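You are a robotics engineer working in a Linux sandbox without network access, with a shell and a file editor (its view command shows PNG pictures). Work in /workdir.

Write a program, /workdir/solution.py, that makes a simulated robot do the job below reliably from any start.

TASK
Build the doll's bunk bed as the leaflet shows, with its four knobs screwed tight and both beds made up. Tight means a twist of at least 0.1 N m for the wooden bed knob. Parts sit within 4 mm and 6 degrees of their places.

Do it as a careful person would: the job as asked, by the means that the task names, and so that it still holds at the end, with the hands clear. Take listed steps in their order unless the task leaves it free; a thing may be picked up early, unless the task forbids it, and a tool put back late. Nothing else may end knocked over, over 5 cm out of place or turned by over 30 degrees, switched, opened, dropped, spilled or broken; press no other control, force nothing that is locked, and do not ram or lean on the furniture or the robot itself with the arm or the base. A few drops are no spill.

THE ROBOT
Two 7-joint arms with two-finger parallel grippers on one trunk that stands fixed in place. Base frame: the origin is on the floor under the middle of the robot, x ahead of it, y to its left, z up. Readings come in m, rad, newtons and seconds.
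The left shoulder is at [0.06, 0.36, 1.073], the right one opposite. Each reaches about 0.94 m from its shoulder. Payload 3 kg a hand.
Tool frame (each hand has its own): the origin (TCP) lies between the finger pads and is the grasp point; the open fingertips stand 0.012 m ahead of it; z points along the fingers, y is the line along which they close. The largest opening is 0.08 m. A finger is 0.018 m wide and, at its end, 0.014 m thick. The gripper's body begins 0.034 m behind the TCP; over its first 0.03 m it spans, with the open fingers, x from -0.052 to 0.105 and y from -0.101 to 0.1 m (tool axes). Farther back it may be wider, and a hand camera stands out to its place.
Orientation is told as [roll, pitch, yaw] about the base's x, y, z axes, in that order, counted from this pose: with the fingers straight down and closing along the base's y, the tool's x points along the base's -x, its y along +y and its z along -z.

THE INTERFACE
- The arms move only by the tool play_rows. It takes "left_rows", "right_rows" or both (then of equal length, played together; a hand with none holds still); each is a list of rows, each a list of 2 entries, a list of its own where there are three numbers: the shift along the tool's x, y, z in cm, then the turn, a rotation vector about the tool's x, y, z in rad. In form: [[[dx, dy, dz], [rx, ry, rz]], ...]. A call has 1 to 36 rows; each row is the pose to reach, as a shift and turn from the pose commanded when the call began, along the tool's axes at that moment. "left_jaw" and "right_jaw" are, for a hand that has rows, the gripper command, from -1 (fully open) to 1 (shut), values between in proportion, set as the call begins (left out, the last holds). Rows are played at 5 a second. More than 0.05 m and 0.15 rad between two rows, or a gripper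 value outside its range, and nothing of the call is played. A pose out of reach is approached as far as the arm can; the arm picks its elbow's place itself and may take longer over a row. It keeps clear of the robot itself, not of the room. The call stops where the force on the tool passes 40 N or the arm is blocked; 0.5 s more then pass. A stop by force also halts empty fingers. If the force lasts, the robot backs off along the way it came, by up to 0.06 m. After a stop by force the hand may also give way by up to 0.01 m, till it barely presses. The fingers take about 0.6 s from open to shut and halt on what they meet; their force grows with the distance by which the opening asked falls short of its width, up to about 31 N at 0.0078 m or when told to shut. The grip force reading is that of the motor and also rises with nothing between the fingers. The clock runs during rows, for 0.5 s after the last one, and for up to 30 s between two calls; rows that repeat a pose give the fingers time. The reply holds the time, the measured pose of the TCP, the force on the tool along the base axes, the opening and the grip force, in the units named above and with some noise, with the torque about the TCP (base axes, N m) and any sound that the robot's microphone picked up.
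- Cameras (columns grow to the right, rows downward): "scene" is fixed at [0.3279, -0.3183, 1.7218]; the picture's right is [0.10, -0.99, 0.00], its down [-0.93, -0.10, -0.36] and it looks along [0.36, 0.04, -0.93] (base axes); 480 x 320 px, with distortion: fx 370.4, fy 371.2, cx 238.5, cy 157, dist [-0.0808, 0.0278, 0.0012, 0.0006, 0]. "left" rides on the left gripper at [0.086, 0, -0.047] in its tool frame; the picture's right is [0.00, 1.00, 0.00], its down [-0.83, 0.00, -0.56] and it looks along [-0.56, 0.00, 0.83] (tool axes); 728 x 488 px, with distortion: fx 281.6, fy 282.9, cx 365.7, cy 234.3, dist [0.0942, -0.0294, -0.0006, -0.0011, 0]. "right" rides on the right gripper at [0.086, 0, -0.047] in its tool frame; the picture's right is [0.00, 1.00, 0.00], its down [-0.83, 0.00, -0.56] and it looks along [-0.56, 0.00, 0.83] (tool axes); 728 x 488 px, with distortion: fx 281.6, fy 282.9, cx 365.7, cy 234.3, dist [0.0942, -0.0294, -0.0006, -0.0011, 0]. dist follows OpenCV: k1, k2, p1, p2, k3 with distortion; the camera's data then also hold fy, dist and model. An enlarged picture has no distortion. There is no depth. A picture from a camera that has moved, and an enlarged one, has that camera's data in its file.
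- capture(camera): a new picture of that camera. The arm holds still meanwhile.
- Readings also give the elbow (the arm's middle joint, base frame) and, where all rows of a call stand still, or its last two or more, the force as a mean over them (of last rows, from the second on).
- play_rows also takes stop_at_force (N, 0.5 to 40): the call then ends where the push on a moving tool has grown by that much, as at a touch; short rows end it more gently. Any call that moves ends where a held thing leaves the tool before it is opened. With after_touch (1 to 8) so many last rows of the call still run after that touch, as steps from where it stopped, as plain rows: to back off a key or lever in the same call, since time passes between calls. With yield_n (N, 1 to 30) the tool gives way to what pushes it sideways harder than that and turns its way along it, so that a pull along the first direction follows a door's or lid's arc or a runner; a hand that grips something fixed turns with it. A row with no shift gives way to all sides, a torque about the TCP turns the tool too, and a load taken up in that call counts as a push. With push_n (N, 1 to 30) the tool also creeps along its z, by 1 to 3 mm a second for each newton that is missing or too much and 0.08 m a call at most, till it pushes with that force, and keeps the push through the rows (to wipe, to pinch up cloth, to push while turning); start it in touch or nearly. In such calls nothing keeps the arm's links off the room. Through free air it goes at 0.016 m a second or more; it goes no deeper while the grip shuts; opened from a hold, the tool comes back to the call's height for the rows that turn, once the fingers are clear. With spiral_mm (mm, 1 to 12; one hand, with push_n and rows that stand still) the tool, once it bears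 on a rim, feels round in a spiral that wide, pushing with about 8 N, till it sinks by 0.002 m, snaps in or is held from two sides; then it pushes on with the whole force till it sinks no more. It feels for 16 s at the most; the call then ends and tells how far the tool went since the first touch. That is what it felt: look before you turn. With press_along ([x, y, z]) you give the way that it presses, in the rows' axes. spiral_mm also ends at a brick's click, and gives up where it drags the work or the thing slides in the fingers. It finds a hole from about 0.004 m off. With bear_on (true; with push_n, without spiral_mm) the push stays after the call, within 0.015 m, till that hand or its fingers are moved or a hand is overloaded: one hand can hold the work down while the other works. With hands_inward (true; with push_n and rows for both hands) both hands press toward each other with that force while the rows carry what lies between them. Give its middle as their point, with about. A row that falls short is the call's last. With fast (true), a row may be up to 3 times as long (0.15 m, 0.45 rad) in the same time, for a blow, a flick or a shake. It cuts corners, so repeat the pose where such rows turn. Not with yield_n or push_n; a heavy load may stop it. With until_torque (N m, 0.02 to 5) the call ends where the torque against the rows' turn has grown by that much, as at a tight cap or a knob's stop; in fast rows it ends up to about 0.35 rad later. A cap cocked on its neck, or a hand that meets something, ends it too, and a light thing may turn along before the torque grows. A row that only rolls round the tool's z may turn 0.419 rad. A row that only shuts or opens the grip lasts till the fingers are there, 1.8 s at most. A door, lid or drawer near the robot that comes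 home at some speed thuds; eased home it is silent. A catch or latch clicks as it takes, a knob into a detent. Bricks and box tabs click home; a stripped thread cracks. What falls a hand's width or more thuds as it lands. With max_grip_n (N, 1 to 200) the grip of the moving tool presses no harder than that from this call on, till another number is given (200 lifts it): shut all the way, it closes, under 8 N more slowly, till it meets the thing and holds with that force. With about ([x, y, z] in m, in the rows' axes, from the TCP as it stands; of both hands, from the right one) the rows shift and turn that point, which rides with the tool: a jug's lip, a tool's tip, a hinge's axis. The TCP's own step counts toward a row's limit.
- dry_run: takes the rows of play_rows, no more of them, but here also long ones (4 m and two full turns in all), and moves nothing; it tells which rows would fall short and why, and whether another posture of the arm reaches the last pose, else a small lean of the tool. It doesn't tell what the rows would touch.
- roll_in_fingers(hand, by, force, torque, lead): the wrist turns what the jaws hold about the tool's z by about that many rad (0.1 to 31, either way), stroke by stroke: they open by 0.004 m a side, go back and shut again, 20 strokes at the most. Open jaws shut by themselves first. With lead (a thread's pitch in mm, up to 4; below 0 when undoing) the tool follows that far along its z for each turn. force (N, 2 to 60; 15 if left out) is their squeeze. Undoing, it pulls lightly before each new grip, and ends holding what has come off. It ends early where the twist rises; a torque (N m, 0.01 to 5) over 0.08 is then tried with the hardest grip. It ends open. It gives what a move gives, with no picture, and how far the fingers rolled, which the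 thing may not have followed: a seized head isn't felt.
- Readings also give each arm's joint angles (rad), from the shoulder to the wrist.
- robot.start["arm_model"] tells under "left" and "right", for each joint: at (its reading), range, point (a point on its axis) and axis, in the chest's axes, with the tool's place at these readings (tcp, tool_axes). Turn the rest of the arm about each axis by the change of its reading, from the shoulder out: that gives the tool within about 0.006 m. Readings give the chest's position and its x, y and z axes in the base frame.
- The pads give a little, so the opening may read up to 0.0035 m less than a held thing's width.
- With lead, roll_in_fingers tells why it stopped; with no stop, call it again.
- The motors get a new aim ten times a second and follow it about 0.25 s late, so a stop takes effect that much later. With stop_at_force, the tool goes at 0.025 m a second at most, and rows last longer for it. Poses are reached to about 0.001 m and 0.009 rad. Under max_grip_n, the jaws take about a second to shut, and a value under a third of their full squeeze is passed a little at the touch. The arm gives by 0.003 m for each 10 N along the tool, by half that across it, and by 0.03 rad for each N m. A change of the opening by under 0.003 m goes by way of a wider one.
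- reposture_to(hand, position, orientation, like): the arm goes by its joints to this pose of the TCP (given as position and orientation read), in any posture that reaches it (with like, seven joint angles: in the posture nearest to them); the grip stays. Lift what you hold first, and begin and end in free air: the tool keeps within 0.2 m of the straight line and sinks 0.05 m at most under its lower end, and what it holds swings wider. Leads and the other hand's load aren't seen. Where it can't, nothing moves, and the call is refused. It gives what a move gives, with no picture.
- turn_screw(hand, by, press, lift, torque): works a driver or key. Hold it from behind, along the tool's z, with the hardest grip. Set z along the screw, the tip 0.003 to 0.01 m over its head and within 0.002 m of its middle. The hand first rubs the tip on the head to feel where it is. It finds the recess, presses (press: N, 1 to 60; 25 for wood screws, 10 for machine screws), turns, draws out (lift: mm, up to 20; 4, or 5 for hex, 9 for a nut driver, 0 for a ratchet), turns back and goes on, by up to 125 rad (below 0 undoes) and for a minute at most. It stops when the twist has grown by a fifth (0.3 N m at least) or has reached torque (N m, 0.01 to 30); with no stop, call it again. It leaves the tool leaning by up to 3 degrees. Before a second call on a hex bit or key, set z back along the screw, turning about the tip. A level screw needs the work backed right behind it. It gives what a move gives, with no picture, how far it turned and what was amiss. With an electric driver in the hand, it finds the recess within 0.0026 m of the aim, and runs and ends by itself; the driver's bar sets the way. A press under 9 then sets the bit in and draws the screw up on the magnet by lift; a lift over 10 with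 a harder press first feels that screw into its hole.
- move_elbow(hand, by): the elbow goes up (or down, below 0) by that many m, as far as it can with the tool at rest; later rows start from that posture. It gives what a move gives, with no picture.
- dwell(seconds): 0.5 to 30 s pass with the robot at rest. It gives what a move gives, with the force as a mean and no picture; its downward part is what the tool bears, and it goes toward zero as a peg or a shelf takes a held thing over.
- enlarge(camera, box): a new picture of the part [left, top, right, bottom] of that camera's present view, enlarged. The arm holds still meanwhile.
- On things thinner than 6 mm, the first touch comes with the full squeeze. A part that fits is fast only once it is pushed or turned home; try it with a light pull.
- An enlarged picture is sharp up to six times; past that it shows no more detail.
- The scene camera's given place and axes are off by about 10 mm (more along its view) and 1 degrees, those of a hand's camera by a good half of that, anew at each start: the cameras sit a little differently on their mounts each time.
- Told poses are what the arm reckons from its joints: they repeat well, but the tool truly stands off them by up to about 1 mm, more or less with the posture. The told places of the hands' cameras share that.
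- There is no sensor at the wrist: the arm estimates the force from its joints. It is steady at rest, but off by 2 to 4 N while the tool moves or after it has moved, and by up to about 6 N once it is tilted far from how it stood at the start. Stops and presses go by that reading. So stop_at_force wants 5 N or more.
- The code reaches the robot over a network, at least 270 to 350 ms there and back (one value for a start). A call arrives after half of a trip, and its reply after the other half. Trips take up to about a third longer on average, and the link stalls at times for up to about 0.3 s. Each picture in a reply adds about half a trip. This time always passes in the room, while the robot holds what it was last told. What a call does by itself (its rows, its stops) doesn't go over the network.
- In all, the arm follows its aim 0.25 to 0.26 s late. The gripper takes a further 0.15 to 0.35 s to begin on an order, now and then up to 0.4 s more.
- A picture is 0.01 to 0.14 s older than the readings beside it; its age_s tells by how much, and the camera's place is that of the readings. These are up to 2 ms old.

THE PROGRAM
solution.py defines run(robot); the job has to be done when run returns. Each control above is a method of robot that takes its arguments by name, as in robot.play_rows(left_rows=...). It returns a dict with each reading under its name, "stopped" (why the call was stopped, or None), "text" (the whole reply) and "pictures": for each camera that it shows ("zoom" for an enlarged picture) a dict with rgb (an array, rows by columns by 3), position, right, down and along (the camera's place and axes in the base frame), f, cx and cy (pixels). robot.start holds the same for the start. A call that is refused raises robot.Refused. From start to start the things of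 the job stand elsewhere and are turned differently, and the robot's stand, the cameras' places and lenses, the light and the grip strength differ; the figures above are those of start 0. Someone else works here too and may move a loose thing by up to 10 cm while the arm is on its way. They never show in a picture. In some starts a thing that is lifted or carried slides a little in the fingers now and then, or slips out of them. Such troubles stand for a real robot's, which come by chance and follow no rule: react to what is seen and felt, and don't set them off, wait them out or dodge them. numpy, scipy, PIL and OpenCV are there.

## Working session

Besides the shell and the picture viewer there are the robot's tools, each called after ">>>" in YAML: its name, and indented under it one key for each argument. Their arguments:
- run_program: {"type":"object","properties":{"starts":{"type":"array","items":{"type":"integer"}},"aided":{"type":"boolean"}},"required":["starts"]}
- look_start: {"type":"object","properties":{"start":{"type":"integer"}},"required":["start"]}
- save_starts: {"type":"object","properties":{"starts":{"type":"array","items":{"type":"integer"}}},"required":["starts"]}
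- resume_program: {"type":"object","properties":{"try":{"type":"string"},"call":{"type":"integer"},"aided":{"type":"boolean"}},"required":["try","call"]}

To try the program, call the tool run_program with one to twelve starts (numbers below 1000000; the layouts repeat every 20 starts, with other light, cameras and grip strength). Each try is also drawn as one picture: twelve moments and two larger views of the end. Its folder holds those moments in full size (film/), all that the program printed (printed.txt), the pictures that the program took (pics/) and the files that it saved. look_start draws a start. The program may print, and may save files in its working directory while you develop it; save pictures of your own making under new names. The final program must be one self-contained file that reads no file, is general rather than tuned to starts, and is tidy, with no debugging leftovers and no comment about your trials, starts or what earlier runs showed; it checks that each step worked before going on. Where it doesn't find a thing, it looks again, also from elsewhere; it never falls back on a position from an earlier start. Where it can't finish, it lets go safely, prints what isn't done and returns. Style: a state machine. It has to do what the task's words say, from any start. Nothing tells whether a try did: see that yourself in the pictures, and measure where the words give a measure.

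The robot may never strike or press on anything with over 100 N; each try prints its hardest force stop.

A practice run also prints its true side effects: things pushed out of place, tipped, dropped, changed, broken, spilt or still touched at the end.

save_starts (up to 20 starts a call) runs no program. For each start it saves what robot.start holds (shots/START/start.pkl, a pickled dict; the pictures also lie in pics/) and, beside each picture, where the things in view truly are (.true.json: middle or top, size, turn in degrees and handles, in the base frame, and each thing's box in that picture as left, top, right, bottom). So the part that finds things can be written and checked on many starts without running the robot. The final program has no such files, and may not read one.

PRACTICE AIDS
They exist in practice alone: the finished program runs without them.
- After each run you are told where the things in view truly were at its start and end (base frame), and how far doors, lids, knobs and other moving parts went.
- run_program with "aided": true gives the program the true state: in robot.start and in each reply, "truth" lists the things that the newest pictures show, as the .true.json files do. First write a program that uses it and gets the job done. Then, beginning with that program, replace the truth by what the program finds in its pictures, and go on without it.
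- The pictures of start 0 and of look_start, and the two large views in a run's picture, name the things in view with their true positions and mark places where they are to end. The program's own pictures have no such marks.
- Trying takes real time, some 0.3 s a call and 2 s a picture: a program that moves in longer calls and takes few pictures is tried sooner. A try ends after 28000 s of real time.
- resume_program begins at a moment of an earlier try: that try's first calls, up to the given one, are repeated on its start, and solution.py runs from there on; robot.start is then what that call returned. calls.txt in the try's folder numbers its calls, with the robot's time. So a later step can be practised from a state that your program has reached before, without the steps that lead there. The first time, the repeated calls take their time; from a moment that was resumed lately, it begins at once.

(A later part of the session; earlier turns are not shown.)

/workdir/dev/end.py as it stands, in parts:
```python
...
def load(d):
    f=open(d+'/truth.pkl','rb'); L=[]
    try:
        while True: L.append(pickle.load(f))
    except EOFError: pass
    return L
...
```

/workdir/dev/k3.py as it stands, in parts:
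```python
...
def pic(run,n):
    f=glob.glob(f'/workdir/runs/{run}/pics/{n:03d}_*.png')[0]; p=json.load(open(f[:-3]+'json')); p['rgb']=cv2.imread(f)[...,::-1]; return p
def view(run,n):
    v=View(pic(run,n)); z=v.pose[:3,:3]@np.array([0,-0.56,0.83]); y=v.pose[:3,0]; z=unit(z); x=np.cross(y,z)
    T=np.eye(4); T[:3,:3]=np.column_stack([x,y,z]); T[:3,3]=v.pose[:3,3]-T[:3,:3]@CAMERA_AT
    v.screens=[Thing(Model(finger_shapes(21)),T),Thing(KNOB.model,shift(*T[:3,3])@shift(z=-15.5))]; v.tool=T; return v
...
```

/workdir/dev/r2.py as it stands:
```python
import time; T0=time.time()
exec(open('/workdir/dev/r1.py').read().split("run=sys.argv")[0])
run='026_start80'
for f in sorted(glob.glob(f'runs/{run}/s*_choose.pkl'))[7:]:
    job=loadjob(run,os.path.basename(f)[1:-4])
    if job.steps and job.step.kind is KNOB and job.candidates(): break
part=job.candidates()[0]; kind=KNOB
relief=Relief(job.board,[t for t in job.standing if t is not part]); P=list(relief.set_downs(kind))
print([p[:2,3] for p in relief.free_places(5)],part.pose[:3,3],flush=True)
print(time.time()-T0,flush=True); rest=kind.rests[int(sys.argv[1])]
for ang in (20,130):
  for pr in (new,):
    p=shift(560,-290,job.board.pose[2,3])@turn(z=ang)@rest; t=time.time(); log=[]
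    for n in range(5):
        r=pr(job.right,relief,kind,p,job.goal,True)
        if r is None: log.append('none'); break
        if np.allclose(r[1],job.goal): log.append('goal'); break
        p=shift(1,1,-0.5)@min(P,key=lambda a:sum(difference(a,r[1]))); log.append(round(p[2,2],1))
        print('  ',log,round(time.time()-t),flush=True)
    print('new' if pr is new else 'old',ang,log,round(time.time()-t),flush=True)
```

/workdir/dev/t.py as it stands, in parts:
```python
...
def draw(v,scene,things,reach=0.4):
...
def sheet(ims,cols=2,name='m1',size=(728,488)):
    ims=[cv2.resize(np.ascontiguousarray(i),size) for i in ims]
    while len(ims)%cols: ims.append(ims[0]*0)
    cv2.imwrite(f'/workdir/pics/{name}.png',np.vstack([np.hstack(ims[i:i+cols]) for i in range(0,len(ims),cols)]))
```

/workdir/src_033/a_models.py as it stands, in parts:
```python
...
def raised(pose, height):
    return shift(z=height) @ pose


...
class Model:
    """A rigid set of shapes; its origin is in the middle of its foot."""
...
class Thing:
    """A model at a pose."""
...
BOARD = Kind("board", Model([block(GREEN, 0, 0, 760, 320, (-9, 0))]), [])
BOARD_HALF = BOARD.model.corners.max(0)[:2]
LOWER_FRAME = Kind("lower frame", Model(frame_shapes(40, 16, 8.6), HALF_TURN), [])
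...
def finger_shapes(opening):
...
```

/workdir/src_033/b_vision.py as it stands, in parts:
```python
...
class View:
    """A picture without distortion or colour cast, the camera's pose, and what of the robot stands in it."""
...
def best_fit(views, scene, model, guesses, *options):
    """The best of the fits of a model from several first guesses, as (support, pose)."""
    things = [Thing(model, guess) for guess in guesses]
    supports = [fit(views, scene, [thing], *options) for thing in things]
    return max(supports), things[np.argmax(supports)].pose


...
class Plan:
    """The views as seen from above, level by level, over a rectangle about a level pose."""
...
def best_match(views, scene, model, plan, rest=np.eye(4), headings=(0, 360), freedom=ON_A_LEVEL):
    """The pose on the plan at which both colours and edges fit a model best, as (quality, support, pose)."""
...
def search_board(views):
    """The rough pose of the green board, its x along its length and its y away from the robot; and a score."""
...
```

>>> run_program:
  starts: [124,125,126,127,128,129,130,131,132,133,134,135]

```text
start 124: the program ran to its end; ended at 160 s after 56 calls; force stops 0; side effects: none; picture: runs/033_start124/film.png
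truly, at the start (base frame, m): upper bunk frame middle [0.898, -0.339, 0.737], turned -45.0 degrees; bed post middle [0.488, 0.099, 0.788], turned -45.0 degrees; bed post middle [0.53, 0.057, 0.788], turned -45.0 degrees; bed post middle [0.573, 0.014, 0.788], turned -45.0 degrees; bed post middle [0.615, -0.028, 0.788], turned -45.0 degrees; doll mattress middle [0.795, -0.392, 0.74], turned -45.0 degrees; blue doll pillow middle [0.885, -0.482, 0.737], turned -45.0 degrees; doll mattress middle [0.728, -0.46, 0.74], turned -45.0 degrees; purple doll pillow middle [0.818, -0.549, 0.737], turned -45.0 degrees; guard rail middle [0.467, -0.156, 0.749], turned -45.0 degrees; bunk ladder middle [0.368, -0.064, 0.798], turned -45.0 degrees; wooden bed knob middle [0.438, 0.049, 0.739], turned -45.0 degrees; wooden bed knob middle [0.481, 0.007, 0.739], turned -45.0 degrees; wooden bed knob middle [0.523, -0.035, 0.739], turned -45.0 degrees; wooden bed knob middle [0.566, -0.078, 0.739], turned -45.0 degrees; doll bunk leaflet middle [0.859, -0.026, 0.853], turned -44.0 degrees
truly, at the end (base frame, m): upper bunk frame middle [0.898, -0.339, 0.737], turned -45.0 degrees; bed post middle [0.488, 0.099, 0.788], turned -45.0 degrees; bed post middle [0.53, 0.057, 0.788], turned -45.0 degrees; bed post middle [0.573, 0.014, 0.788], turned -45.0 degrees; bed post middle [0.615, -0.028, 0.788], turned -45.0 degrees; doll mattress middle [0.795, -0.392, 0.74], turned -45.0 degrees; blue doll pillow middle [0.885, -0.482, 0.737], turned -45.0 degrees; doll mattress middle [0.728, -0.46, 0.74], turned -45.0 degrees; purple doll pillow middle [0.818, -0.549, 0.737], turned -45.0 degrees; guard rail middle [0.467, -0.156, 0.749], turned -45.0 degrees; bunk ladder middle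 [0.368, -0.064, 0.798], turned -45.0 degrees; wooden bed knob middle [0.438, 0.049, 0.739], turned -45.0 degrees; wooden bed knob middle [0.481, 0.007, 0.739], turned -45.0 degrees; wooden bed knob middle [0.523, -0.035, 0.739], turned -45.0 degrees; wooden bed knob middle [0.566, -0.078, 0.739], turned -45.0 degrees
calibrate_camera: the lower frame is not to be seen
calibrate_camera: the lower frame is not to be seen
calibrate_camera: the lower frame is not to be seen
calibrate_camera: the lower frame is not to be seen
calibrate_camera: the lower frame is not to be seen
calibrate_camera: the lower frame is not to be seen
calibrate_camera: the lower frame is not to be seen
calibrate_camera: the lower frame is not to be seen
calibrate_camera: the lower frame is not to be seen
Not done: mattress, blue pillow, post, post, post, post, upper frame, knob, knob, knob, knob, mattress, purple pillow, ladder, guard rail

start 125: the program ran to its end; ended at 1201 s after 486 calls; force stops 0; side effects: none; picture: runs/033_start125/film.png
truly, at the start (base frame, m): upper bunk frame middle [0.898, -0.34, 0.737], turned -45.0 degrees; bed post middle [0.488, 0.099, 0.788], turned -45.0 degrees; bed post middle [0.53, 0.056, 0.788], turned -45.0 degrees; bed post middle [0.573, 0.014, 0.788], turned -45.0 degrees; bed post middle [0.615, -0.028, 0.788], turned -45.0 degrees; doll mattress middle [0.795, -0.393, 0.74], turned -45.0 degrees; blue doll pillow middle [0.885, -0.482, 0.737], turned -45.0 degrees; doll mattress middle [0.728, -0.46, 0.74], turned -45.0 degrees; purple doll pillow middle [0.818, -0.55, 0.737], turned -45.0 degrees; guard rail middle [0.467, -0.156, 0.749], turned -45.0 degrees; bunk ladder middle [0.368, -0.064, 0.798], turned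 -45.0 degrees; wooden bed knob middle [0.438, 0.049, 0.739], turned -45.0 degrees; wooden bed knob middle [0.481, 0.007, 0.739], turned -45.0 degrees; wooden bed knob middle [0.523, -0.035, 0.739], turned -45.0 degrees; wooden bed knob middle [0.566, -0.078, 0.739], turned -45.0 degrees; doll bunk leaflet middle [0.834, -0.009, 0.853], turned -47.0 degrees
truly, at the end (base frame, m): upper bunk frame middle [0.67, -0.201, 0.852], turned -47.0 degrees; bed post middle [0.581, -0.162, 0.811], turned -48.0 degrees; bed post middle [0.703, -0.291, 0.811], turned -48.0 degrees; bed post middle [0.636, -0.11, 0.811], turned -48.0 degrees; bed post middle [0.758, -0.239, 0.811], turned -48.0 degrees; doll mattress middle [0.669, -0.201, 0.761], turned -46.0 degrees; blue doll pillow middle [0.63, -0.16, 0.78], turned -46.0 degrees; doll mattress middle [0.669, -0.201, 0.86], turned -47.0 degrees; purple doll pillow middle [0.63, -0.159, 0.879], turned -47.0 degrees; guard rail middle [0.628, -0.207, 0.869], turned -47.0 degrees; bunk ladder middle [0.678, -0.266, 0.798], turned -46.0 degrees; wooden bed knob middle [0.758, -0.239, 0.87], turned -103.0 degrees; wooden bed knob middle [0.703, -0.291, 0.87], turned -123.0 degrees; wooden bed knob middle [0.636, -0.11, 0.87], turned -119.0 degrees; wooden bed knob middle [0.581, -0.162, 0.87], turned 17.0 degrees
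carry: the purple pillow slipped out of the fingers
The bunk bed is built.

start 126: the program ran to its end; ended at 1303 s after 506 calls; force stops 0; side effects: none; picture: runs/033_start126/film.png
truly, at the start (base frame, m): upper bunk frame middle [0.898, -0.339, 0.737], turned -45.0 degrees; bed post middle [0.488, 0.099, 0.788], turned -45.0 degrees; bed post middle [0.53, 0.057, 0.788], turned -45.0 degrees; bed post middle [0.573, 0.014, 0.788], turned -45.0 degrees; bed post middle [0.615, -0.028, 0.788], turned -45.0 degrees; doll mattress middle [0.795, -0.392, 0.74], turned -45.0 degrees; blue doll pillow middle [0.885, -0.482, 0.737], turned -45.0 degrees; doll mattress middle [0.728, -0.46, 0.74], turned -45.0 degrees; purple doll pillow middle [0.818, -0.549, 0.737], turned -45.0 degrees; guard rail middle [0.467, -0.156, 0.749], turned -45.0 degrees; bunk ladder middle [0.368, -0.064, 0.798], turned -45.0 degrees; wooden bed knob middle [0.438, 0.049, 0.739], turned -45.0 degrees; wooden bed knob middle [0.481, 0.007, 0.739], turned -45.0 degrees; wooden bed knob middle [0.523, -0.035, 0.739], turned -45.0 degrees; wooden bed knob middle [0.566, -0.078, 0.739], turned -45.0 degrees; doll bunk leaflet middle [0.83, -0.005, 0.853], turned -44.0 degrees
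truly, at the end (base frame, m): upper bunk frame middle [0.67, -0.201, 0.852], turned -48.0 degrees; bed post middle [0.583, -0.161, 0.811], turned -48.0 degrees; bed post middle [0.702, -0.292, 0.811], turned -49.0 degrees; bed post middle [0.639, -0.11, 0.811], turned -49.0 degrees; bed post middle [0.758, -0.241, 0.811], turned -52.0 degrees; doll mattress middle [0.67, -0.2, 0.761], turned -48.0 degrees; blue doll pillow middle [0.632, -0.159, 0.78], turned -48.0 degrees; doll mattress middle [0.67, -0.201, 0.86], turned -48.0 degrees; purple doll pillow middle [0.631, -0.158, 0.879], turned -48.0 degrees; guard rail middle [0.628, -0.206, 0.869], turned -48.0 degrees; bunk ladder middle [0.676, -0.267, 0.798], turned -48.0 degrees; wooden bed knob middle [0.758, -0.241, 0.87], turned -108.0 degrees; wooden bed knob middle [0.702, -0.292, 0.87], turned -125.0 degrees; wooden bed knob middle [0.583, -0.161, 0.87], turned -49.0 degrees; wooden bed knob middle [0.639, -0.11, 0.87], turned -47.0 degrees
approach: the upper frame is not where it was
The bunk bed is built.

start 127: the program ran to its end; ended at 1162 s after 468 calls; force stops 0; side effects: none; picture: runs/033_start127/film.png
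truly, at the start (base frame, m): upper bunk frame middle [0.898, -0.339, 0.737], turned -45.0 degrees; bed post middle [0.488, 0.099, 0.788], turned -45.0 degrees; bed post middle [0.53, 0.057, 0.788], turned -45.0 degrees; bed post middle [0.573, 0.014, 0.788], turned -45.0 degrees; bed post middle [0.615, -0.028, 0.788], turned -45.0 degrees; doll mattress middle [0.795, -0.392, 0.74], turned -45.0 degrees; blue doll pillow middle [0.885, -0.482, 0.737], turned -45.0 degrees; doll mattress middle [0.728, -0.46, 0.74], turned -45.0 degrees; purple doll pillow middle [0.818, -0.549, 0.737], turned -45.0 degrees; guard rail middle [0.467, -0.156, 0.749], turned -45.0 degrees; bunk ladder middle [0.368, -0.064, 0.798], turned -45.0 degrees; wooden bed knob middle [0.438, 0.049, 0.739], turned -45.0 degrees; wooden bed knob middle [0.481, 0.007, 0.739], turned -45.0 degrees; wooden bed knob middle [0.523, -0.035, 0.739], turned -45.0 degrees; wooden bed knob middle [0.566, -0.078, 0.739], turned -45.0 degrees; green project board middle [0.647, -0.223, 0.738], turned -45.0 degrees
truly, at the end (base frame, m): upper bunk frame middle [0.669, -0.198, 0.852], turned -47.0 degrees; bed post middle [0.581, -0.158, 0.811], turned -48.0 degrees; bed post middle [0.701, -0.289, 0.811], turned -48.0 degrees; bed post middle [0.636, -0.107, 0.811], turned -49.0 degrees; bed post middle [0.757, -0.237, 0.811], turned -52.0 degrees; doll mattress middle [0.667, -0.197, 0.761], turned -47.0 degrees; blue doll pillow middle [0.63, -0.155, 0.78], turned -48.0 degrees; doll mattress middle [0.669, -0.197, 0.86], turned -47.0 degrees; purple doll pillow middle [0.63, -0.155, 0.879], turned -47.0 degrees; guard rail middle [0.627, -0.203, 0.869], turned -47.0 degrees; bunk ladder middle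 [0.676, -0.263, 0.798], turned -47.0 degrees; wooden bed knob middle [0.757, -0.237, 0.87], turned -109.0 degrees; wooden bed knob middle [0.701, -0.289, 0.87], turned -117.0 degrees; wooden bed knob middle [0.636, -0.107, 0.87], turned -123.0 degrees; wooden bed knob middle [0.581, -0.158, 0.87], turned 37.0 degrees
The bunk bed is built.

start 128: the program ran to its end; ended at 1231 s after 481 calls; force stops 0; side effects: none; picture: runs/033_start128/film.png
truly, at the start (base frame, m): upper bunk frame middle [0.898, -0.339, 0.737], turned -45.0 degrees; bed post middle [0.488, 0.099, 0.788], turned -45.0 degrees; bed post middle [0.53, 0.057, 0.788], turned -45.0 degrees; bed post middle [0.573, 0.014, 0.788], turned -45.0 degrees; bed post middle [0.615, -0.028, 0.788], turned -45.0 degrees; doll mattress middle [0.795, -0.392, 0.74], turned -45.0 degrees; blue doll pillow middle [0.885, -0.482, 0.737], turned -45.0 degrees; doll mattress middle [0.728, -0.46, 0.74], turned -45.0 degrees; purple doll pillow middle [0.818, -0.549, 0.737], turned -45.0 degrees; guard rail middle [0.467, -0.156, 0.749], turned -45.0 degrees; bunk ladder middle [0.368, -0.064, 0.798], turned -45.0 degrees; wooden bed knob middle [0.438, 0.049, 0.739], turned -45.0 degrees; wooden bed knob middle [0.481, 0.007, 0.739], turned -45.0 degrees; wooden bed knob middle [0.523, -0.035, 0.739], turned -45.0 degrees; wooden bed knob middle [0.566, -0.078, 0.739], turned -45.0 degrees; doll bunk leaflet middle [0.857, -0.03, 0.853], turned -46.0 degrees
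truly, at the end (base frame, m): upper bunk frame middle [0.67, -0.206, 0.852], turned -49.0 degrees; bed post middle [0.584, -0.163, 0.811], turned -50.0 degrees; bed post middle [0.7, -0.297, 0.811], turned -51.0 degrees; bed post middle [0.642, -0.113, 0.811], turned -50.0 degrees; bed post middle [0.757, -0.248, 0.811], turned -50.0 degrees; doll mattress middle [0.67, -0.205, 0.761], turned -49.0 degrees; blue doll pillow middle [0.633, -0.163, 0.78], turned -49.0 degrees; doll mattress middle [0.67, -0.206, 0.86], turned -50.0 degrees; purple doll pillow middle [0.632, -0.162, 0.879], turned -49.0 degrees; guard rail middle [0.628, -0.21, 0.869], turned -49.0 degrees; bunk ladder middle [0.674, -0.271, 0.798], turned -50.0 degrees; wooden bed knob middle [0.757, -0.248, 0.87], turned -108.0 degrees; wooden bed knob middle [0.7, -0.297, 0.87], turned -132.0 degrees; wooden bed knob middle [0.584, -0.163, 0.87], turned -61.0 degrees; wooden bed knob middle [0.642, -0.113, 0.87], turned -50.0 degrees
carry: the post slipped out of the fingers
The bunk bed is built.

start 129: the program ran to its end; ended at 1191 s after 458 calls; force stops 0; side effects: none; picture: runs/033_start129/film.png
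truly, at the start (base frame, m): upper bunk frame middle [0.898, -0.34, 0.737], turned -45.0 degrees; bed post middle [0.488, 0.099, 0.788], turned -45.0 degrees; bed post middle [0.53, 0.056, 0.788], turned -45.0 degrees; bed post middle [0.573, 0.014, 0.788], turned -45.0 degrees; bed post middle [0.615, -0.028, 0.788], turned -45.0 degrees; doll mattress middle [0.795, -0.393, 0.74], turned -45.0 degrees; blue doll pillow middle [0.885, -0.482, 0.737], turned -45.0 degrees; doll mattress middle [0.728, -0.46, 0.74], turned -45.0 degrees; purple doll pillow middle [0.818, -0.55, 0.737], turned -45.0 degrees; guard rail middle [0.467, -0.156, 0.749], turned -45.0 degrees; bunk ladder middle [0.368, -0.064, 0.798], turned -45.0 degrees; wooden bed knob middle [0.438, 0.049, 0.739], turned -45.0 degrees; wooden bed knob middle [0.481, 0.007, 0.739], turned -45.0 degrees; wooden bed knob middle [0.523, -0.035, 0.739], turned -45.0 degrees; wooden bed knob middle [0.566, -0.078, 0.739], turned -45.0 degrees; lower bunk frame middle [0.668, -0.202, 0.749], turned -45.0 degrees
truly, at the end (base frame, m): upper bunk frame middle [0.667, -0.199, 0.852], turned -46.0 degrees; bed post middle [0.579, -0.161, 0.811], turned -47.0 degrees; bed post middle [0.701, -0.29, 0.811], turned -48.0 degrees; bed post middle [0.634, -0.109, 0.811], turned -47.0 degrees; bed post middle [0.756, -0.237, 0.811], turned -48.0 degrees; doll mattress middle [0.667, -0.199, 0.761], turned -46.0 degrees; blue doll pillow middle [0.629, -0.159, 0.78], turned -46.0 degrees; doll mattress middle [0.665, -0.198, 0.86], turned -46.0 degrees; purple doll pillow middle [0.627, -0.157, 0.879], turned -46.0 degrees; guard rail middle [0.625, -0.205, 0.869], turned -46.0 degrees; bunk ladder middle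 [0.674, -0.265, 0.798], turned -47.0 degrees; wooden bed knob middle [0.756, -0.237, 0.87], turned -104.0 degrees; wooden bed knob middle [0.7, -0.29, 0.87], turned -106.0 degrees; wooden bed knob middle [0.634, -0.109, 0.87], turned -120.0 degrees; wooden bed knob middle [0.579, -0.161, 0.87], turned 20.0 degrees
The bunk bed is built.

start 130: the program ran to its end; ended at 1221 s after 489 calls; force stops 0; side effects: none; picture: runs/033_start130/film.png
truly, at the start (base frame, m): upper bunk frame middle [0.898, -0.339, 0.737], turned -45.0 degrees; bed post middle [0.488, 0.099, 0.788], turned -45.0 degrees; bed post middle [0.53, 0.057, 0.788], turned -45.0 degrees; bed post middle [0.573, 0.014, 0.788], turned -45.0 degrees; bed post middle [0.615, -0.028, 0.788], turned -45.0 degrees; doll mattress middle [0.795, -0.392, 0.74], turned -45.0 degrees; blue doll pillow middle [0.885, -0.482, 0.737], turned -45.0 degrees; doll mattress middle [0.728, -0.46, 0.74], turned -45.0 degrees; purple doll pillow middle [0.818, -0.549, 0.737], turned -45.0 degrees; guard rail middle [0.467, -0.156, 0.749], turned -45.0 degrees; bunk ladder middle [0.368, -0.064, 0.798], turned -45.0 degrees; wooden bed knob middle [0.438, 0.049, 0.739], turned -45.0 degrees; wooden bed knob middle [0.481, 0.007, 0.739], turned -45.0 degrees; wooden bed knob middle [0.523, -0.035, 0.739], turned -45.0 degrees; wooden bed knob middle [0.566, -0.078, 0.739], turned -45.0 degrees; lower bunk frame middle [0.668, -0.202, 0.749], turned -45.0 degrees
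truly, at the end (base frame, m): upper bunk frame middle [0.672, -0.203, 0.852], turned -48.0 degrees; bed post middle [0.584, -0.163, 0.811], turned -49.0 degrees; bed post middle [0.704, -0.294, 0.811], turned -48.0 degrees; bed post middle [0.64, -0.112, 0.811], turned -49.0 degrees; bed post middle [0.76, -0.242, 0.811], turned -48.0 degrees; doll mattress middle [0.672, -0.204, 0.761], turned -47.0 degrees; blue doll pillow middle [0.632, -0.162, 0.78], turned -47.0 degrees; doll mattress middle [0.672, -0.203, 0.86], turned -48.0 degrees; purple doll pillow middle [0.633, -0.16, 0.879], turned -48.0 degrees; guard rail middle [0.63, -0.208, 0.869], turned -47.0 degrees; bunk ladder middle [0.679, -0.268, 0.798], turned -48.0 degrees; wooden bed knob middle [0.76, -0.242, 0.87], turned -106.0 degrees; wooden bed knob middle [0.704, -0.294, 0.87], turned -124.0 degrees; wooden bed knob middle [0.584, -0.163, 0.87], turned -56.0 degrees; wooden bed knob middle [0.64, -0.113, 0.87], turned -64.0 degrees
carry: the right hand did not arrive: stopped in row 7 (right hand): the held thing left the tool; the commanded pose is now the measured one
The bunk bed is built.

start 131: the program ran to its end; ended at 1164 s after 466 calls; force stops 0; side effects: none; picture: runs/033_start131/film.png
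truly, at the start (base frame, m): upper bunk frame middle [0.898, -0.34, 0.737], turned -45.0 degrees; bed post middle [0.488, 0.099, 0.788], turned -45.0 degrees; bed post middle [0.53, 0.056, 0.788], turned -45.0 degrees; bed post middle [0.573, 0.014, 0.788], turned -45.0 degrees; bed post middle [0.615, -0.028, 0.788], turned -45.0 degrees; doll mattress middle [0.795, -0.393, 0.74], turned -45.0 degrees; blue doll pillow middle [0.885, -0.482, 0.737], turned -45.0 degrees; doll mattress middle [0.728, -0.46, 0.74], turned -45.0 degrees; purple doll pillow middle [0.818, -0.55, 0.737], turned -45.0 degrees; guard rail middle [0.467, -0.156, 0.749], turned -45.0 degrees; bunk ladder middle [0.368, -0.064, 0.798], turned -45.0 degrees; wooden bed knob middle [0.438, 0.049, 0.739], turned -45.0 degrees; wooden bed knob middle [0.481, 0.007, 0.739], turned -45.0 degrees; wooden bed knob middle [0.523, -0.035, 0.739], turned -45.0 degrees; wooden bed knob middle [0.566, -0.078, 0.739], turned -45.0 degrees; doll bunk leaflet middle [0.879, -0.04, 0.853], turned -44.0 degrees
truly, at the end (base frame, m): upper bunk frame middle [0.673, -0.199, 0.852], turned -47.0 degrees; bed post middle [0.585, -0.159, 0.811], turned -48.0 degrees; bed post middle [0.705, -0.29, 0.811], turned -49.0 degrees; bed post middle [0.641, -0.108, 0.811], turned -49.0 degrees; bed post middle [0.761, -0.239, 0.811], turned -51.0 degrees; doll mattress middle [0.673, -0.2, 0.761], turned -47.0 degrees; blue doll pillow middle [0.634, -0.155, 0.78], turned -47.0 degrees; doll mattress middle [0.672, -0.198, 0.86], turned -47.0 degrees; purple doll pillow middle [0.634, -0.156, 0.879], turned -48.0 degrees; guard rail middle [0.632, -0.205, 0.869], turned -47.0 degrees; bunk ladder middle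 [0.681, -0.264, 0.798], turned -47.0 degrees; wooden bed knob middle [0.761, -0.238, 0.87], turned -111.0 degrees; wooden bed knob middle [0.705, -0.29, 0.87], turned -130.0 degrees; wooden bed knob middle [0.585, -0.159, 0.87], turned -66.0 degrees; wooden bed knob middle [0.641, -0.108, 0.87], turned -57.0 degrees
The bunk bed is built.

start 132: the program ran to its end; ended at 1170 s after 458 calls; force stops 0; side effects: none; picture: runs/033_start132/film.png
truly, at the start (base frame, m): upper bunk frame middle [0.898, -0.34, 0.737], turned -45.0 degrees; bed post middle [0.488, 0.099, 0.788], turned -45.0 degrees; bed post middle [0.53, 0.056, 0.788], turned -45.0 degrees; bed post middle [0.573, 0.014, 0.788], turned -45.0 degrees; bed post middle [0.615, -0.028, 0.788], turned -45.0 degrees; doll mattress middle [0.795, -0.393, 0.74], turned -45.0 degrees; blue doll pillow middle [0.885, -0.482, 0.737], turned -45.0 degrees; doll mattress middle [0.728, -0.46, 0.74], turned -45.0 degrees; purple doll pillow middle [0.818, -0.55, 0.737], turned -45.0 degrees; guard rail middle [0.467, -0.156, 0.749], turned -45.0 degrees; bunk ladder middle [0.368, -0.064, 0.798], turned -45.0 degrees; wooden bed knob middle [0.438, 0.049, 0.739], turned -45.0 degrees; wooden bed knob middle [0.481, 0.007, 0.739], turned -45.0 degrees; wooden bed knob middle [0.523, -0.035, 0.739], turned -45.0 degrees; wooden bed knob middle [0.566, -0.078, 0.739], turned -45.0 degrees; doll bunk leaflet middle [0.832, -0.012, 0.853], turned -45.0 degrees
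truly, at the end (base frame, m): upper bunk frame middle [0.674, -0.203, 0.852], turned -49.0 degrees; bed post middle [0.587, -0.161, 0.811], turned -51.0 degrees; bed post middle [0.705, -0.295, 0.811], turned -50.0 degrees; bed post middle [0.644, -0.111, 0.811], turned -51.0 degrees; bed post middle [0.762, -0.244, 0.811], turned -50.0 degrees; doll mattress middle [0.673, -0.202, 0.761], turned -48.0 degrees; blue doll pillow middle [0.638, -0.16, 0.78], turned -48.0 degrees; doll mattress middle [0.674, -0.203, 0.86], turned -49.0 degrees; purple doll pillow middle [0.636, -0.16, 0.879], turned -49.0 degrees; guard rail middle [0.632, -0.207, 0.869], turned -49.0 degrees; bunk ladder middle [0.681, -0.269, 0.798], turned -48.0 degrees; wooden bed knob middle [0.762, -0.244, 0.87], turned -108.0 degrees; wooden bed knob middle [0.705, -0.295, 0.87], turned -128.0 degrees; wooden bed knob middle [0.587, -0.161, 0.87], turned -60.0 degrees; wooden bed knob middle [0.644, -0.111, 0.87], turned -54.0 degrees
The bunk bed is built.

start 133: the program ran to its end; ended at 1147 s after 465 calls; force stops 0; side effects: none; picture: runs/033_start133/film.png
truly, at the start (base frame, m): upper bunk frame middle [0.898, -0.34, 0.737], turned -45.0 degrees; bed post middle [0.488, 0.099, 0.788], turned -45.0 degrees; bed post middle [0.53, 0.056, 0.788], turned -45.0 degrees; bed post middle [0.573, 0.014, 0.788], turned -45.0 degrees; bed post middle [0.615, -0.028, 0.788], turned -45.0 degrees; doll mattress middle [0.795, -0.393, 0.74], turned -45.0 degrees; blue doll pillow middle [0.885, -0.482, 0.737], turned -45.0 degrees; doll mattress middle [0.728, -0.46, 0.74], turned -45.0 degrees; purple doll pillow middle [0.818, -0.55, 0.737], turned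 -45.0 degrees; guard rail middle [0.467, -0.156, 0.749], turned -45.0 degrees; bunk ladder middle [0.368, -0.064, 0.798], turned -45.0 degrees; wooden bed knob middle [0.438, 0.049, 0.739], turned -45.0 degrees; wooden bed knob middle [0.481, 0.007, 0.739], turned -45.0 degrees; wooden bed knob middle [0.523, -0.035, 0.739], turned -45.0 degrees; wooden bed knob middle [0.566, -0.078, 0.739], turned -45.0 degrees; doll bunk leaflet middle [0.872, -0.028, 0.853], turned -43.0 degrees
truly, at the end (base frame, m): upper bunk frame middle [0.672, -0.201, 0.852], turned -46.0 degrees; bed post middle [0.584, -0.162, 0.811], turned -47.0 degrees; bed post middle [0.706, -0.291, 0.811], turned -47.0 degrees; bed post middle [0.639, -0.11, 0.811], turned -47.0 degrees; bed post middle [0.762, -0.239, 0.811], turned -46.0 degrees; doll mattress middle [0.673, -0.2, 0.761], turned -46.0 degrees; blue doll pillow middle [0.633, -0.159, 0.78], turned -46.0 degrees; doll mattress middle [0.672, -0.2, 0.86], turned -46.0 degrees; purple doll pillow middle [0.632, -0.159, 0.879], turned -47.0 degrees; guard rail middle [0.63, -0.207, 0.869], turned -47.0 degrees; bunk ladder middle [0.68, -0.266, 0.798], turned -47.0 degrees; wooden bed knob middle [0.762, -0.239, 0.87], turned -114.0 degrees; wooden bed knob middle [0.706, -0.291, 0.87], turned -120.0 degrees; wooden bed knob middle [0.584, -0.162, 0.87], turned -44.0 degrees; wooden bed knob middle [0.639, -0.11, 0.87], turned -42.0 degrees
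The bunk bed is built.

start 134: the program ran to its end; ended at 1291 s after 532 calls; force stops 0; side effects: none; picture: runs/033_start134/film.png
truly, at the start (base frame, m): upper bunk frame middle [0.898, -0.339, 0.737], turned -45.0 degrees; bed post middle [0.488, 0.099, 0.788], turned -45.0 degrees; bed post middle [0.53, 0.057, 0.788], turned -45.0 degrees; bed post middle [0.573, 0.014, 0.788], turned -45.0 degrees; bed post middle [0.615, -0.028, 0.788], turned -45.0 degrees; doll mattress middle [0.795, -0.392, 0.74], turned -45.0 degrees; blue doll pillow middle [0.885, -0.482, 0.737], turned -45.0 degrees; doll mattress middle [0.728, -0.46, 0.74], turned -45.0 degrees; purple doll pillow middle [0.818, -0.549, 0.737], turned -45.0 degrees; guard rail middle [0.467, -0.156, 0.749], turned -45.0 degrees; bunk ladder middle [0.368, -0.064, 0.798], turned -45.0 degrees; wooden bed knob middle [0.438, 0.049, 0.739], turned -45.0 degrees; wooden bed knob middle [0.481, 0.007, 0.739], turned -45.0 degrees; wooden bed knob middle [0.523, -0.035, 0.739], turned -45.0 degrees; wooden bed knob middle [0.566, -0.078, 0.739], turned -45.0 degrees; lower bunk frame middle [0.668, -0.202, 0.749], turned -45.0 degrees
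truly, at the end (base frame, m): upper bunk frame middle [0.668, -0.201, 0.852], turned -50.0 degrees; bed post middle [0.583, -0.157, 0.811], turned -52.0 degrees; bed post middle [0.696, -0.294, 0.811], turned -51.0 degrees; bed post middle [0.642, -0.109, 0.811], turned -51.0 degrees; bed post middle [0.754, -0.246, 0.811], turned -55.0 degrees; doll mattress middle [0.668, -0.201, 0.761], turned -50.0 degrees; blue doll pillow middle [0.633, -0.16, 0.78], turned -50.0 degrees; doll mattress middle [0.668, -0.201, 0.86], turned -50.0 degrees; purple doll pillow middle [0.63, -0.157, 0.879], turned -50.0 degrees; guard rail middle [0.626, -0.205, 0.869], turned -50.0 degrees; bunk ladder middle [0.672, -0.267, 0.798], turned -51.0 degrees; wooden bed knob middle [0.754, -0.246, 0.87], turned -112.0 degrees; wooden bed knob middle [0.696, -0.294, 0.87], turned -34.0 degrees; wooden bed knob middle [0.642, -0.109, 0.87], turned -73.0 degrees; wooden bed knob middle [0.583, -0.157, 0.87], turned -16.0 degrees
approach: the knob is not where it was
The bunk bed is built.

start 135: the program ran to its end; ended at 1356 s after 555 calls; force stops 0; side effects: none; picture: runs/033_start135/film.png
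truly, at the start (base frame, m): upper bunk frame middle [0.898, -0.34, 0.737], turned -45.0 degrees; bed post middle [0.488, 0.099, 0.788], turned -45.0 degrees; bed post middle [0.53, 0.056, 0.788], turned -45.0 degrees; bed post middle [0.573, 0.014, 0.788], turned -45.0 degrees; bed post middle [0.615, -0.028, 0.788], turned -45.0 degrees; doll mattress middle [0.795, -0.393, 0.74], turned -45.0 degrees; blue doll pillow middle [0.885, -0.482, 0.737], turned -45.0 degrees; doll mattress middle [0.728, -0.46, 0.74], turned -45.0 degrees; purple doll pillow middle [0.818, -0.55, 0.737], turned -45.0 degrees; guard rail middle [0.467, -0.156, 0.749], turned -45.0 degrees; bunk ladder middle [0.368, -0.064, 0.798], turned -45.0 degrees; wooden bed knob middle [0.438, 0.049, 0.739], turned -45.0 degrees; wooden bed knob middle [0.481, 0.007, 0.739], turned -45.0 degrees; wooden bed knob middle [0.523, -0.035, 0.739], turned -45.0 degrees; wooden bed knob middle [0.566, -0.078, 0.739], turned -45.0 degrees; doll bunk leaflet middle [0.824, -0.005, 0.853], turned -47.0 degrees
truly, at the end (base frame, m): upper bunk frame middle [0.671, -0.205, 0.852], turned -49.0 degrees; bed post middle [0.583, -0.163, 0.811], turned -52.0 degrees; bed post middle [0.701, -0.297, 0.811], turned -50.0 degrees; bed post middle [0.64, -0.113, 0.811], turned -49.0 degrees; bed post middle [0.758, -0.246, 0.811], turned -49.0 degrees; doll mattress middle [0.671, -0.205, 0.761], turned -48.0 degrees; blue doll pillow middle [0.635, -0.162, 0.78], turned -49.0 degrees; doll mattress middle [0.67, -0.205, 0.86], turned -48.0 degrees; purple doll pillow middle [0.633, -0.161, 0.879], turned -49.0 degrees; guard rail middle [0.629, -0.209, 0.869], turned -48.0 degrees; bunk ladder middle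 [0.677, -0.27, 0.798], turned -49.0 degrees; wooden bed knob middle [0.758, -0.246, 0.87], turned -76.0 degrees; wooden bed knob middle [0.701, -0.297, 0.87], turned -131.0 degrees; wooden bed knob middle [0.583, -0.163, 0.87], turned 88.0 degrees; wooden bed knob middle [0.64, -0.113, 0.87], turned -68.0 degrees
catch_thread: the knob does not take on its thread
catch_thread: the knob does not take on its thread
carry: the right hand did not arrive: stopped in row 15 (right hand): the held thing left the tool; the commanded pose is now the measured one
The bunk bed is built.
```

```bash
cd /workdir; cat /tmp/c1.txt; ls runs/033_start124/pics | grep png | head -14 | tr '\n' ' '; python dev/ps.py m1 3 033_start124:4 033_start124:6 033_start124:9 2>&1 | tail -3; cat dev/ps.py; grep -n "def search_board" -A32 src/b_vision.py
```

```text
[array([ 907.64, -402.18]), array([ 833.23, -343.7 ]), array([ 570.78, -302.72]), array([ 973.33, -377.24]), array([ 871.75, -462.38])] [564.72 -77.36 729.06]
0.9323885440826416
[array([ 907.64, -402.18]), array([ 833.23, -343.7 ]), array([ 570.78, -302.72]), array([ 973.33, -377.24]), array([ 871.75, -462.38])] [564.72 -77.36 729.06]
1.9751598834991455
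   [np.float64(0.0)] 517
   [np.float64(0.0), np.float64(1.0)] 634
new 20 [np.float64(0.0), np.float64(1.0), 'goal'] 634
000_left.png 000_right.png 000_scene.png 004_right.png 006_right.png 009_right.png 012_right.png 014_right.png 017_right.png 020_right.png 022_right.png 025_right.png 028_right.png 030_right.png import sys,cv2,numpy as np,glob
name,cols=sys.argv[1],int(sys.argv[2]); ims=[]
for a in sys.argv[3:]:
    run,n=a.split(':'); f=glob.glob(f'/workdir/runs/{run}/pics/{int(n):03d}_*.png')[0]; im=cv2.resize(cv2.imread(f),(728,488))[::-1,::-1].copy()
    cv2.putText(im,a,(5,20),0,0.6,(0,255,255),1); ims.append(im)
while len(ims)%cols: ims.append(ims[0]*0)
cv2.imwrite(f'/workdir/pics/{name}.png',np.vstack([np.hstack(ims[i:i+cols]) for i in range(0,len(ims),cols)]))
477:def search_board(views):
478-    """The rough pose of the green board, its x along its length and its y away from the robot; and a score."""
479-    cell = 15.0
480-    grid = np.stack(np.meshgrid(np.arange(0, 1300, cell), np.arange(-1000, 1000, cell)), -1)
481-    offsets = np.stack(np.meshgrid(*[np.arange(-35, 36) * cell] * 2), -1)
482-    kernels = []
483-    for angle in range(-90, 90, 5):
484-        beyond = (np.abs(offsets @ turn(z=angle)[:2, :2]) - BOARD_HALF).max(-1)
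485-        kernels.append((angle, (beyond < 0).astype(np.float32), ((beyond > 15) & (beyond < 100)).astype(np.float32)))
486-    best = (-np.inf, None)
487-    for height in range(500, 1000, 15):
488-        points = np.dstack([grid, np.full(grid.shape[:2], height)])
489-        green, seen = 0, 0
490-        for view in views:
491-            pixels = view.project(points)[0]
492-            green = green + resample(view.odds[..., GREEN] * (view.rgb[..., 1] > 25), pixels)
493-            seen = seen + view.holds(pixels).astype(np.float32)
494-        for angle, inside, around in kernels:
495-            score = (cv2.filter2D(green - 0.1 * seen, -1, inside, borderType=cv2.BORDER_CONSTANT)
496-                     - 2 * cv2.filter2D(green, -1, around, borderType=cv2.BORDER_CONSTANT)) / inside.sum()
497-            i, j = np.unravel_index(score.argmax(), score.shape)
498-            if score[i, j] > best[0]:
499-                best = score[i, j], shift(*grid[i, j], height) @ turn(z=angle)
500-    score, pose = best
501-    return score, pose if pose[:2, 1] @ pose[:2, 3] > 0 else pose @ turn(z=180)
502-
503-
504-def calibrate(sightings, frame_pose):
505-    """The camera's true place on its mount, and the pose of the lower frame that it saw.
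506-
507-    Each sighting is a view and the pose that the frame seemed to have in it.
508-    """
509-    marks = np.array([(x, y, z) for x, y in CORNERS for z in (20, 40)], float)
```

View /workdir/runs/033_start124/film.png

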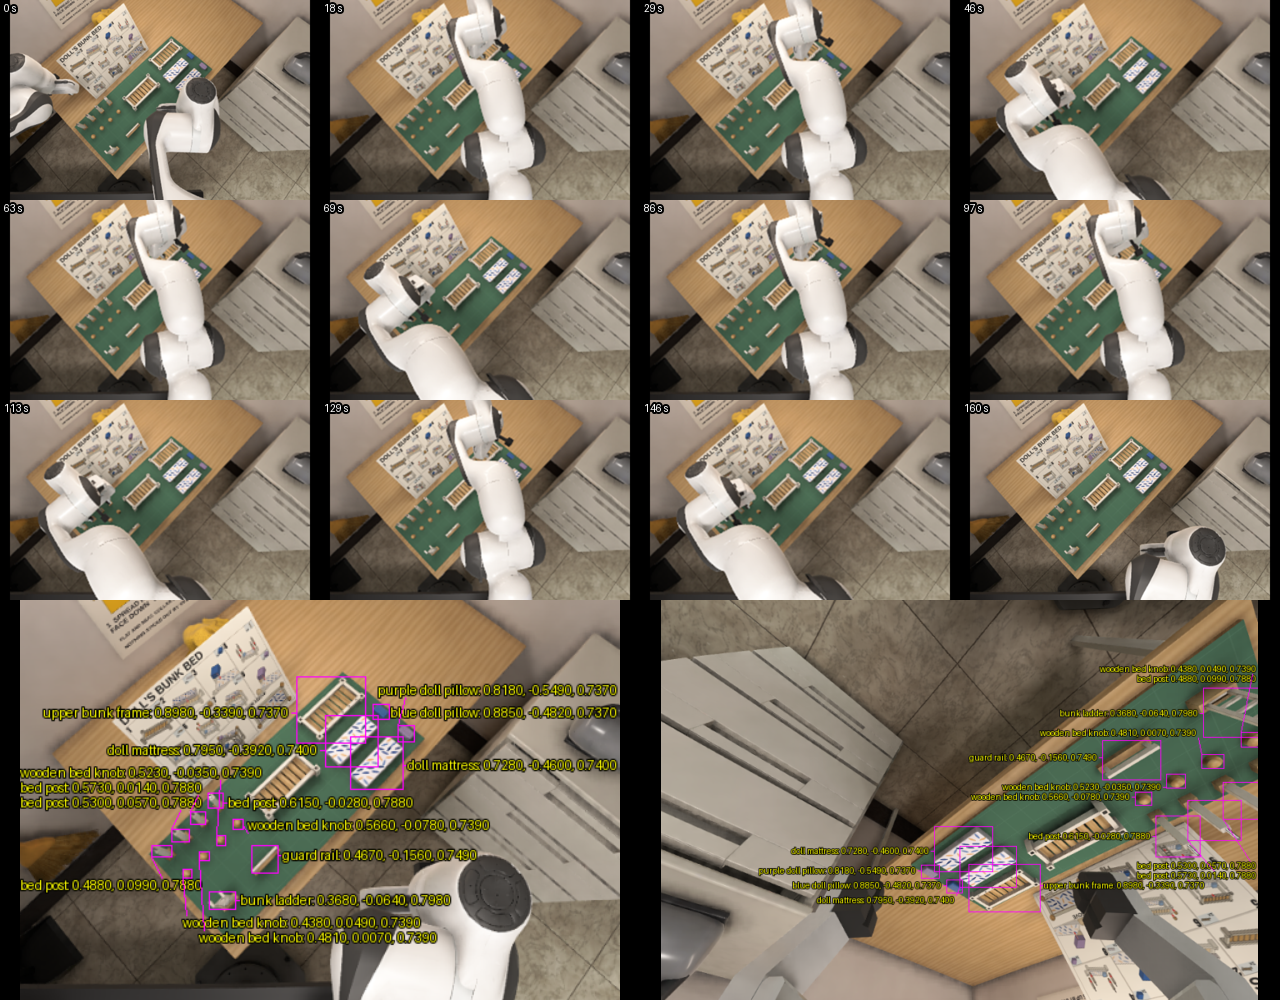

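```bash
cd /workdir; pkill -f dev/r2.py; cat > dev/c2.py <<'E'
exec(open('/workdir/dev/k3.py').read().split('for run,a,b,c in')[0])
run='033_start124'
P=[json.load(open(f[:-3]+'json'))|{'rgb':cv2.imread(f)[...,::-1]} for f in sorted(glob.glob(f'/workdir/runs/{run}/pics/000*.png'))]
sc,bp=search_board([View(p) for p in P]); print(sc,rel(bp))
ims=[]
for ns in ((4,6,9),(12,14,17)):
    views=[View(pic(run,n)) for n in ns]
    for v,n in zip(views,ns): v.screens=[Thing(Model(finger_shapes(80)),view(run,n).tool)]
    print([v.gains for v in views])
    board=Thing(BOARD.model,bp,BOARD)
    for h in (-25,0,25,50):
        s,p=best_fit(views,[],BOARD.model,[raised(bp,h)],(50,50,50,0,0,10),30); print(h,round(s,2),rel(p))
    _,board.pose=best_fit(views,[],BOARD.model,[raised(bp,h) for h in (-25,0,25,50)],(50,50,50,0,0,10),30)
    plan=Plan(views,board.pose,BOARD_HALF-40)
    q,s,pose=best_match(views,[board],LOWER_FRAME.model,plan,headings=(-90,90),freedom=(20,20,5,0,0,10))
    print(q,s,rel(pose) if pose is not None else None)
    fr=Thing(LOWER_FRAME.model,pose if pose is not None else BP)
    ims+=[draw(v,[board],[board,fr]) for v in views]
sheet(ims,3,'m1',(640,430))
E
python dev/c2.py; grep -n "def best_match" -A28 src/b_vision.py;  grep -n "^def search(" -A32 src/b_vision.py; sed -n 504,530p src/b_vision.py
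```

```text
1.1419352 [ 18.03  42.78 -49.     0.     0.     0.  ]
[array([1., 1., 1.], dtype=float32), array([1., 1., 1.], dtype=float32), array([1., 1., 1.], dtype=float32)]
-25 0.67 [ 32.8   42.38 -78.22   0.     0.    -0.  ]
0 0.66 [ 31.77  41.56 -76.81   0.     0.    -0.01]
25 0.64 [ 31.32  41.08 -76.     0.     0.    -0.01]
50 0.34 [  6.5   50.77 -32.75   0.     0.     2.33]
0.186846472505557 0.2942073170731707 [283.92 130.29 -80.91   0.     0.    -0.09]
[array([1., 1., 1.], dtype=float32), array([1., 1., 1.], dtype=float32), array([1., 1., 1.], dtype=float32)]
-25 0.64 [ 28.95  41.28 -82.54   0.     0.     0.04]
0 0.66 [ 25.63  37.27 -75.61   0.     0.     0.04]
25 0.65 [ 24.83  36.37 -74.03   0.     0.     0.04]
50 0.3 [  4.23  34.82 -21.03   0.     0.    -2.81]
0.16482499024913186 0.25 [274.84 121.9  -77.74   0.     0.     0.13]
354:def best_match(views, scene, model, plan, rest=np.eye(4), headings=(0, 360), freedom=ON_A_LEVEL):
355-    """The pose on the plan at which both colours and edges fit a model best, as (quality, support, pose)."""
356-    matches = []
357-    for score, pose in search(plan, model, rest, headings):
358-        thing = Thing(model, pose)
359-        support = fit(views, scene, [thing], freedom, reach=4)
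360-        matches.append((score * support, support, thing.pose))
361-    return max(matches, key=lambda match: match[0])
362-
363-
364-VOXEL = 3.0
365-
366-
367-class Traces:
368-    """Voxel by voxel, how far the views speak for the colours of a part that the known things do not explain."""
369-
370-    LOW, HIGH = np.array([-470, -210, -12]), np.array([470, 260, 200])
371-
372-    def __init__(self, views, scene, pose, model):
373-        self.pose, self.model, self.random = pose, model, np.random.default_rng(0)
374-        colours = model.colours[model.distance(model.points).argmin(1)]
375-        some = self.random.permutation(np.flatnonzero(~np.isin(colours, (HOLE, METAL))))[:120]
376-        self.points = model.points[some] - model.middle
377-        self.arms = np.sqrt((self.points ** 2).sum(1, keepdims=True) - self.points ** 2).max(0)
378-        colours, self.channels = np.unique(colours[some], return_inverse=True)
379-        self.main = np.bincount(self.channels).argmax()
380-        halo = self.random.choice(model.points, 600) + 7 * unit(self.random.normal(size=(600, 3)))
381-        self.halo = halo[model.distance(halo).min(1) > 3.5][:80] - model.middle
382-        self.grid = np.stack(np.meshgrid(*map(np.arange, self.LOW, self.HIGH, [VOXEL] * 3), indexing="ij"), -1)
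328:def search(plan, model, rest=np.eye(4), headings=(0, 360), count=4):
329-    """The best few poses of a model on the plan, as (score, pose)."""
330-    groups = template(model, rest)
331-    extent = max(np.linalg.norm(points[:, :2], axis=1).max() for points, _, _ in groups)
332-    grid = plan.grid[FRINGE:-FRINGE, FRINGE:-FRINGE]
333-    rows, columns = grid.shape[:2]
334-    best, best_heading = np.zeros((rows, columns), np.float32), np.zeros((rows, columns))
335-    for angle in np.arange(*headings, np.degrees(4.0 / extent)):
336-        score = np.ones((rows, columns), np.float32)
337-        for points, colour, absent in groups:
338-            total = np.zeros((rows, columns), np.float32)
339-            for x, y, z in place(turn(z=angle), points):
340-                i, j = FRINGE + round(y / CELL), FRINGE + round(x / CELL)
341-                total += plan.layer(5 * round(z / 5), colour, absent)[i:i + rows, j:j + columns]
342-            score *= total / len(points)
343-        best_heading[score > best] = angle
344-        best = np.maximum(best, score)
345-    found = []
346-    for _ in range(count):
347-        i, j = np.unravel_index(best.argmax(), best.shape)
348-        found.append((float(best[i, j]) ** (2 / len(groups)),
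349-                      plan.pose @ shift(*grid[i, j]) @ turn(z=best_heading[i, j]) @ rest))
350-        cv2.circle(best, (int(j), int(i)), int(np.clip(extent, 14, 24) / CELL), 0, -1)
351-    return found
352-
353-
354-def best_match(views, scene, model, plan, rest=np.eye(4), headings=(0, 360), freedom=ON_A_LEVEL):
355-    """The pose on the plan at which both colours and edges fit a model best, as (quality, support, pose)."""
356-    matches = []
357-    for score, pose in search(plan, model, rest, headings):
358-        thing = Thing(model, pose)
359-        support = fit(views, scene, [thing], freedom, reach=4)
360-        matches.append((score * support, support, thing.pose))
def calibrate(sightings, frame_pose):
    """The camera's true place on its mount, and the pose of the lower frame that it saw.

    Each sighting is a view and the pose that the frame seemed to have in it.
    """
    marks = np.array([(x, y, z) for x, y in CORNERS for z in (20, 40)], float)
    seen = [place(inverse(view.pose) @ pose, marks) for view, pose in sightings]

    def unpack(x):
        return nudge(x[:6]), frame_pose @ shift(*x[6:9]) @ turn(z=x[9])

    def misfit(x):
        correction, pose = unpack(x)
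        errors = [x[:6] / (8, 8, 8, 0.8, 0.8, 0.8) / 4]
        for (view, _), there in zip(sightings, seen):
            here = place(inverse(view.told @ correction) @ pose, marks)
            errors.append(200 * (unit(here) - unit(there)).ravel())
        return np.concatenate(errors)

    result = least_squares(misfit, np.zeros(10), loss="soft_l1")
    return *unpack(result.x), np.sqrt(np.mean(result.fun[6:] ** 2))
```

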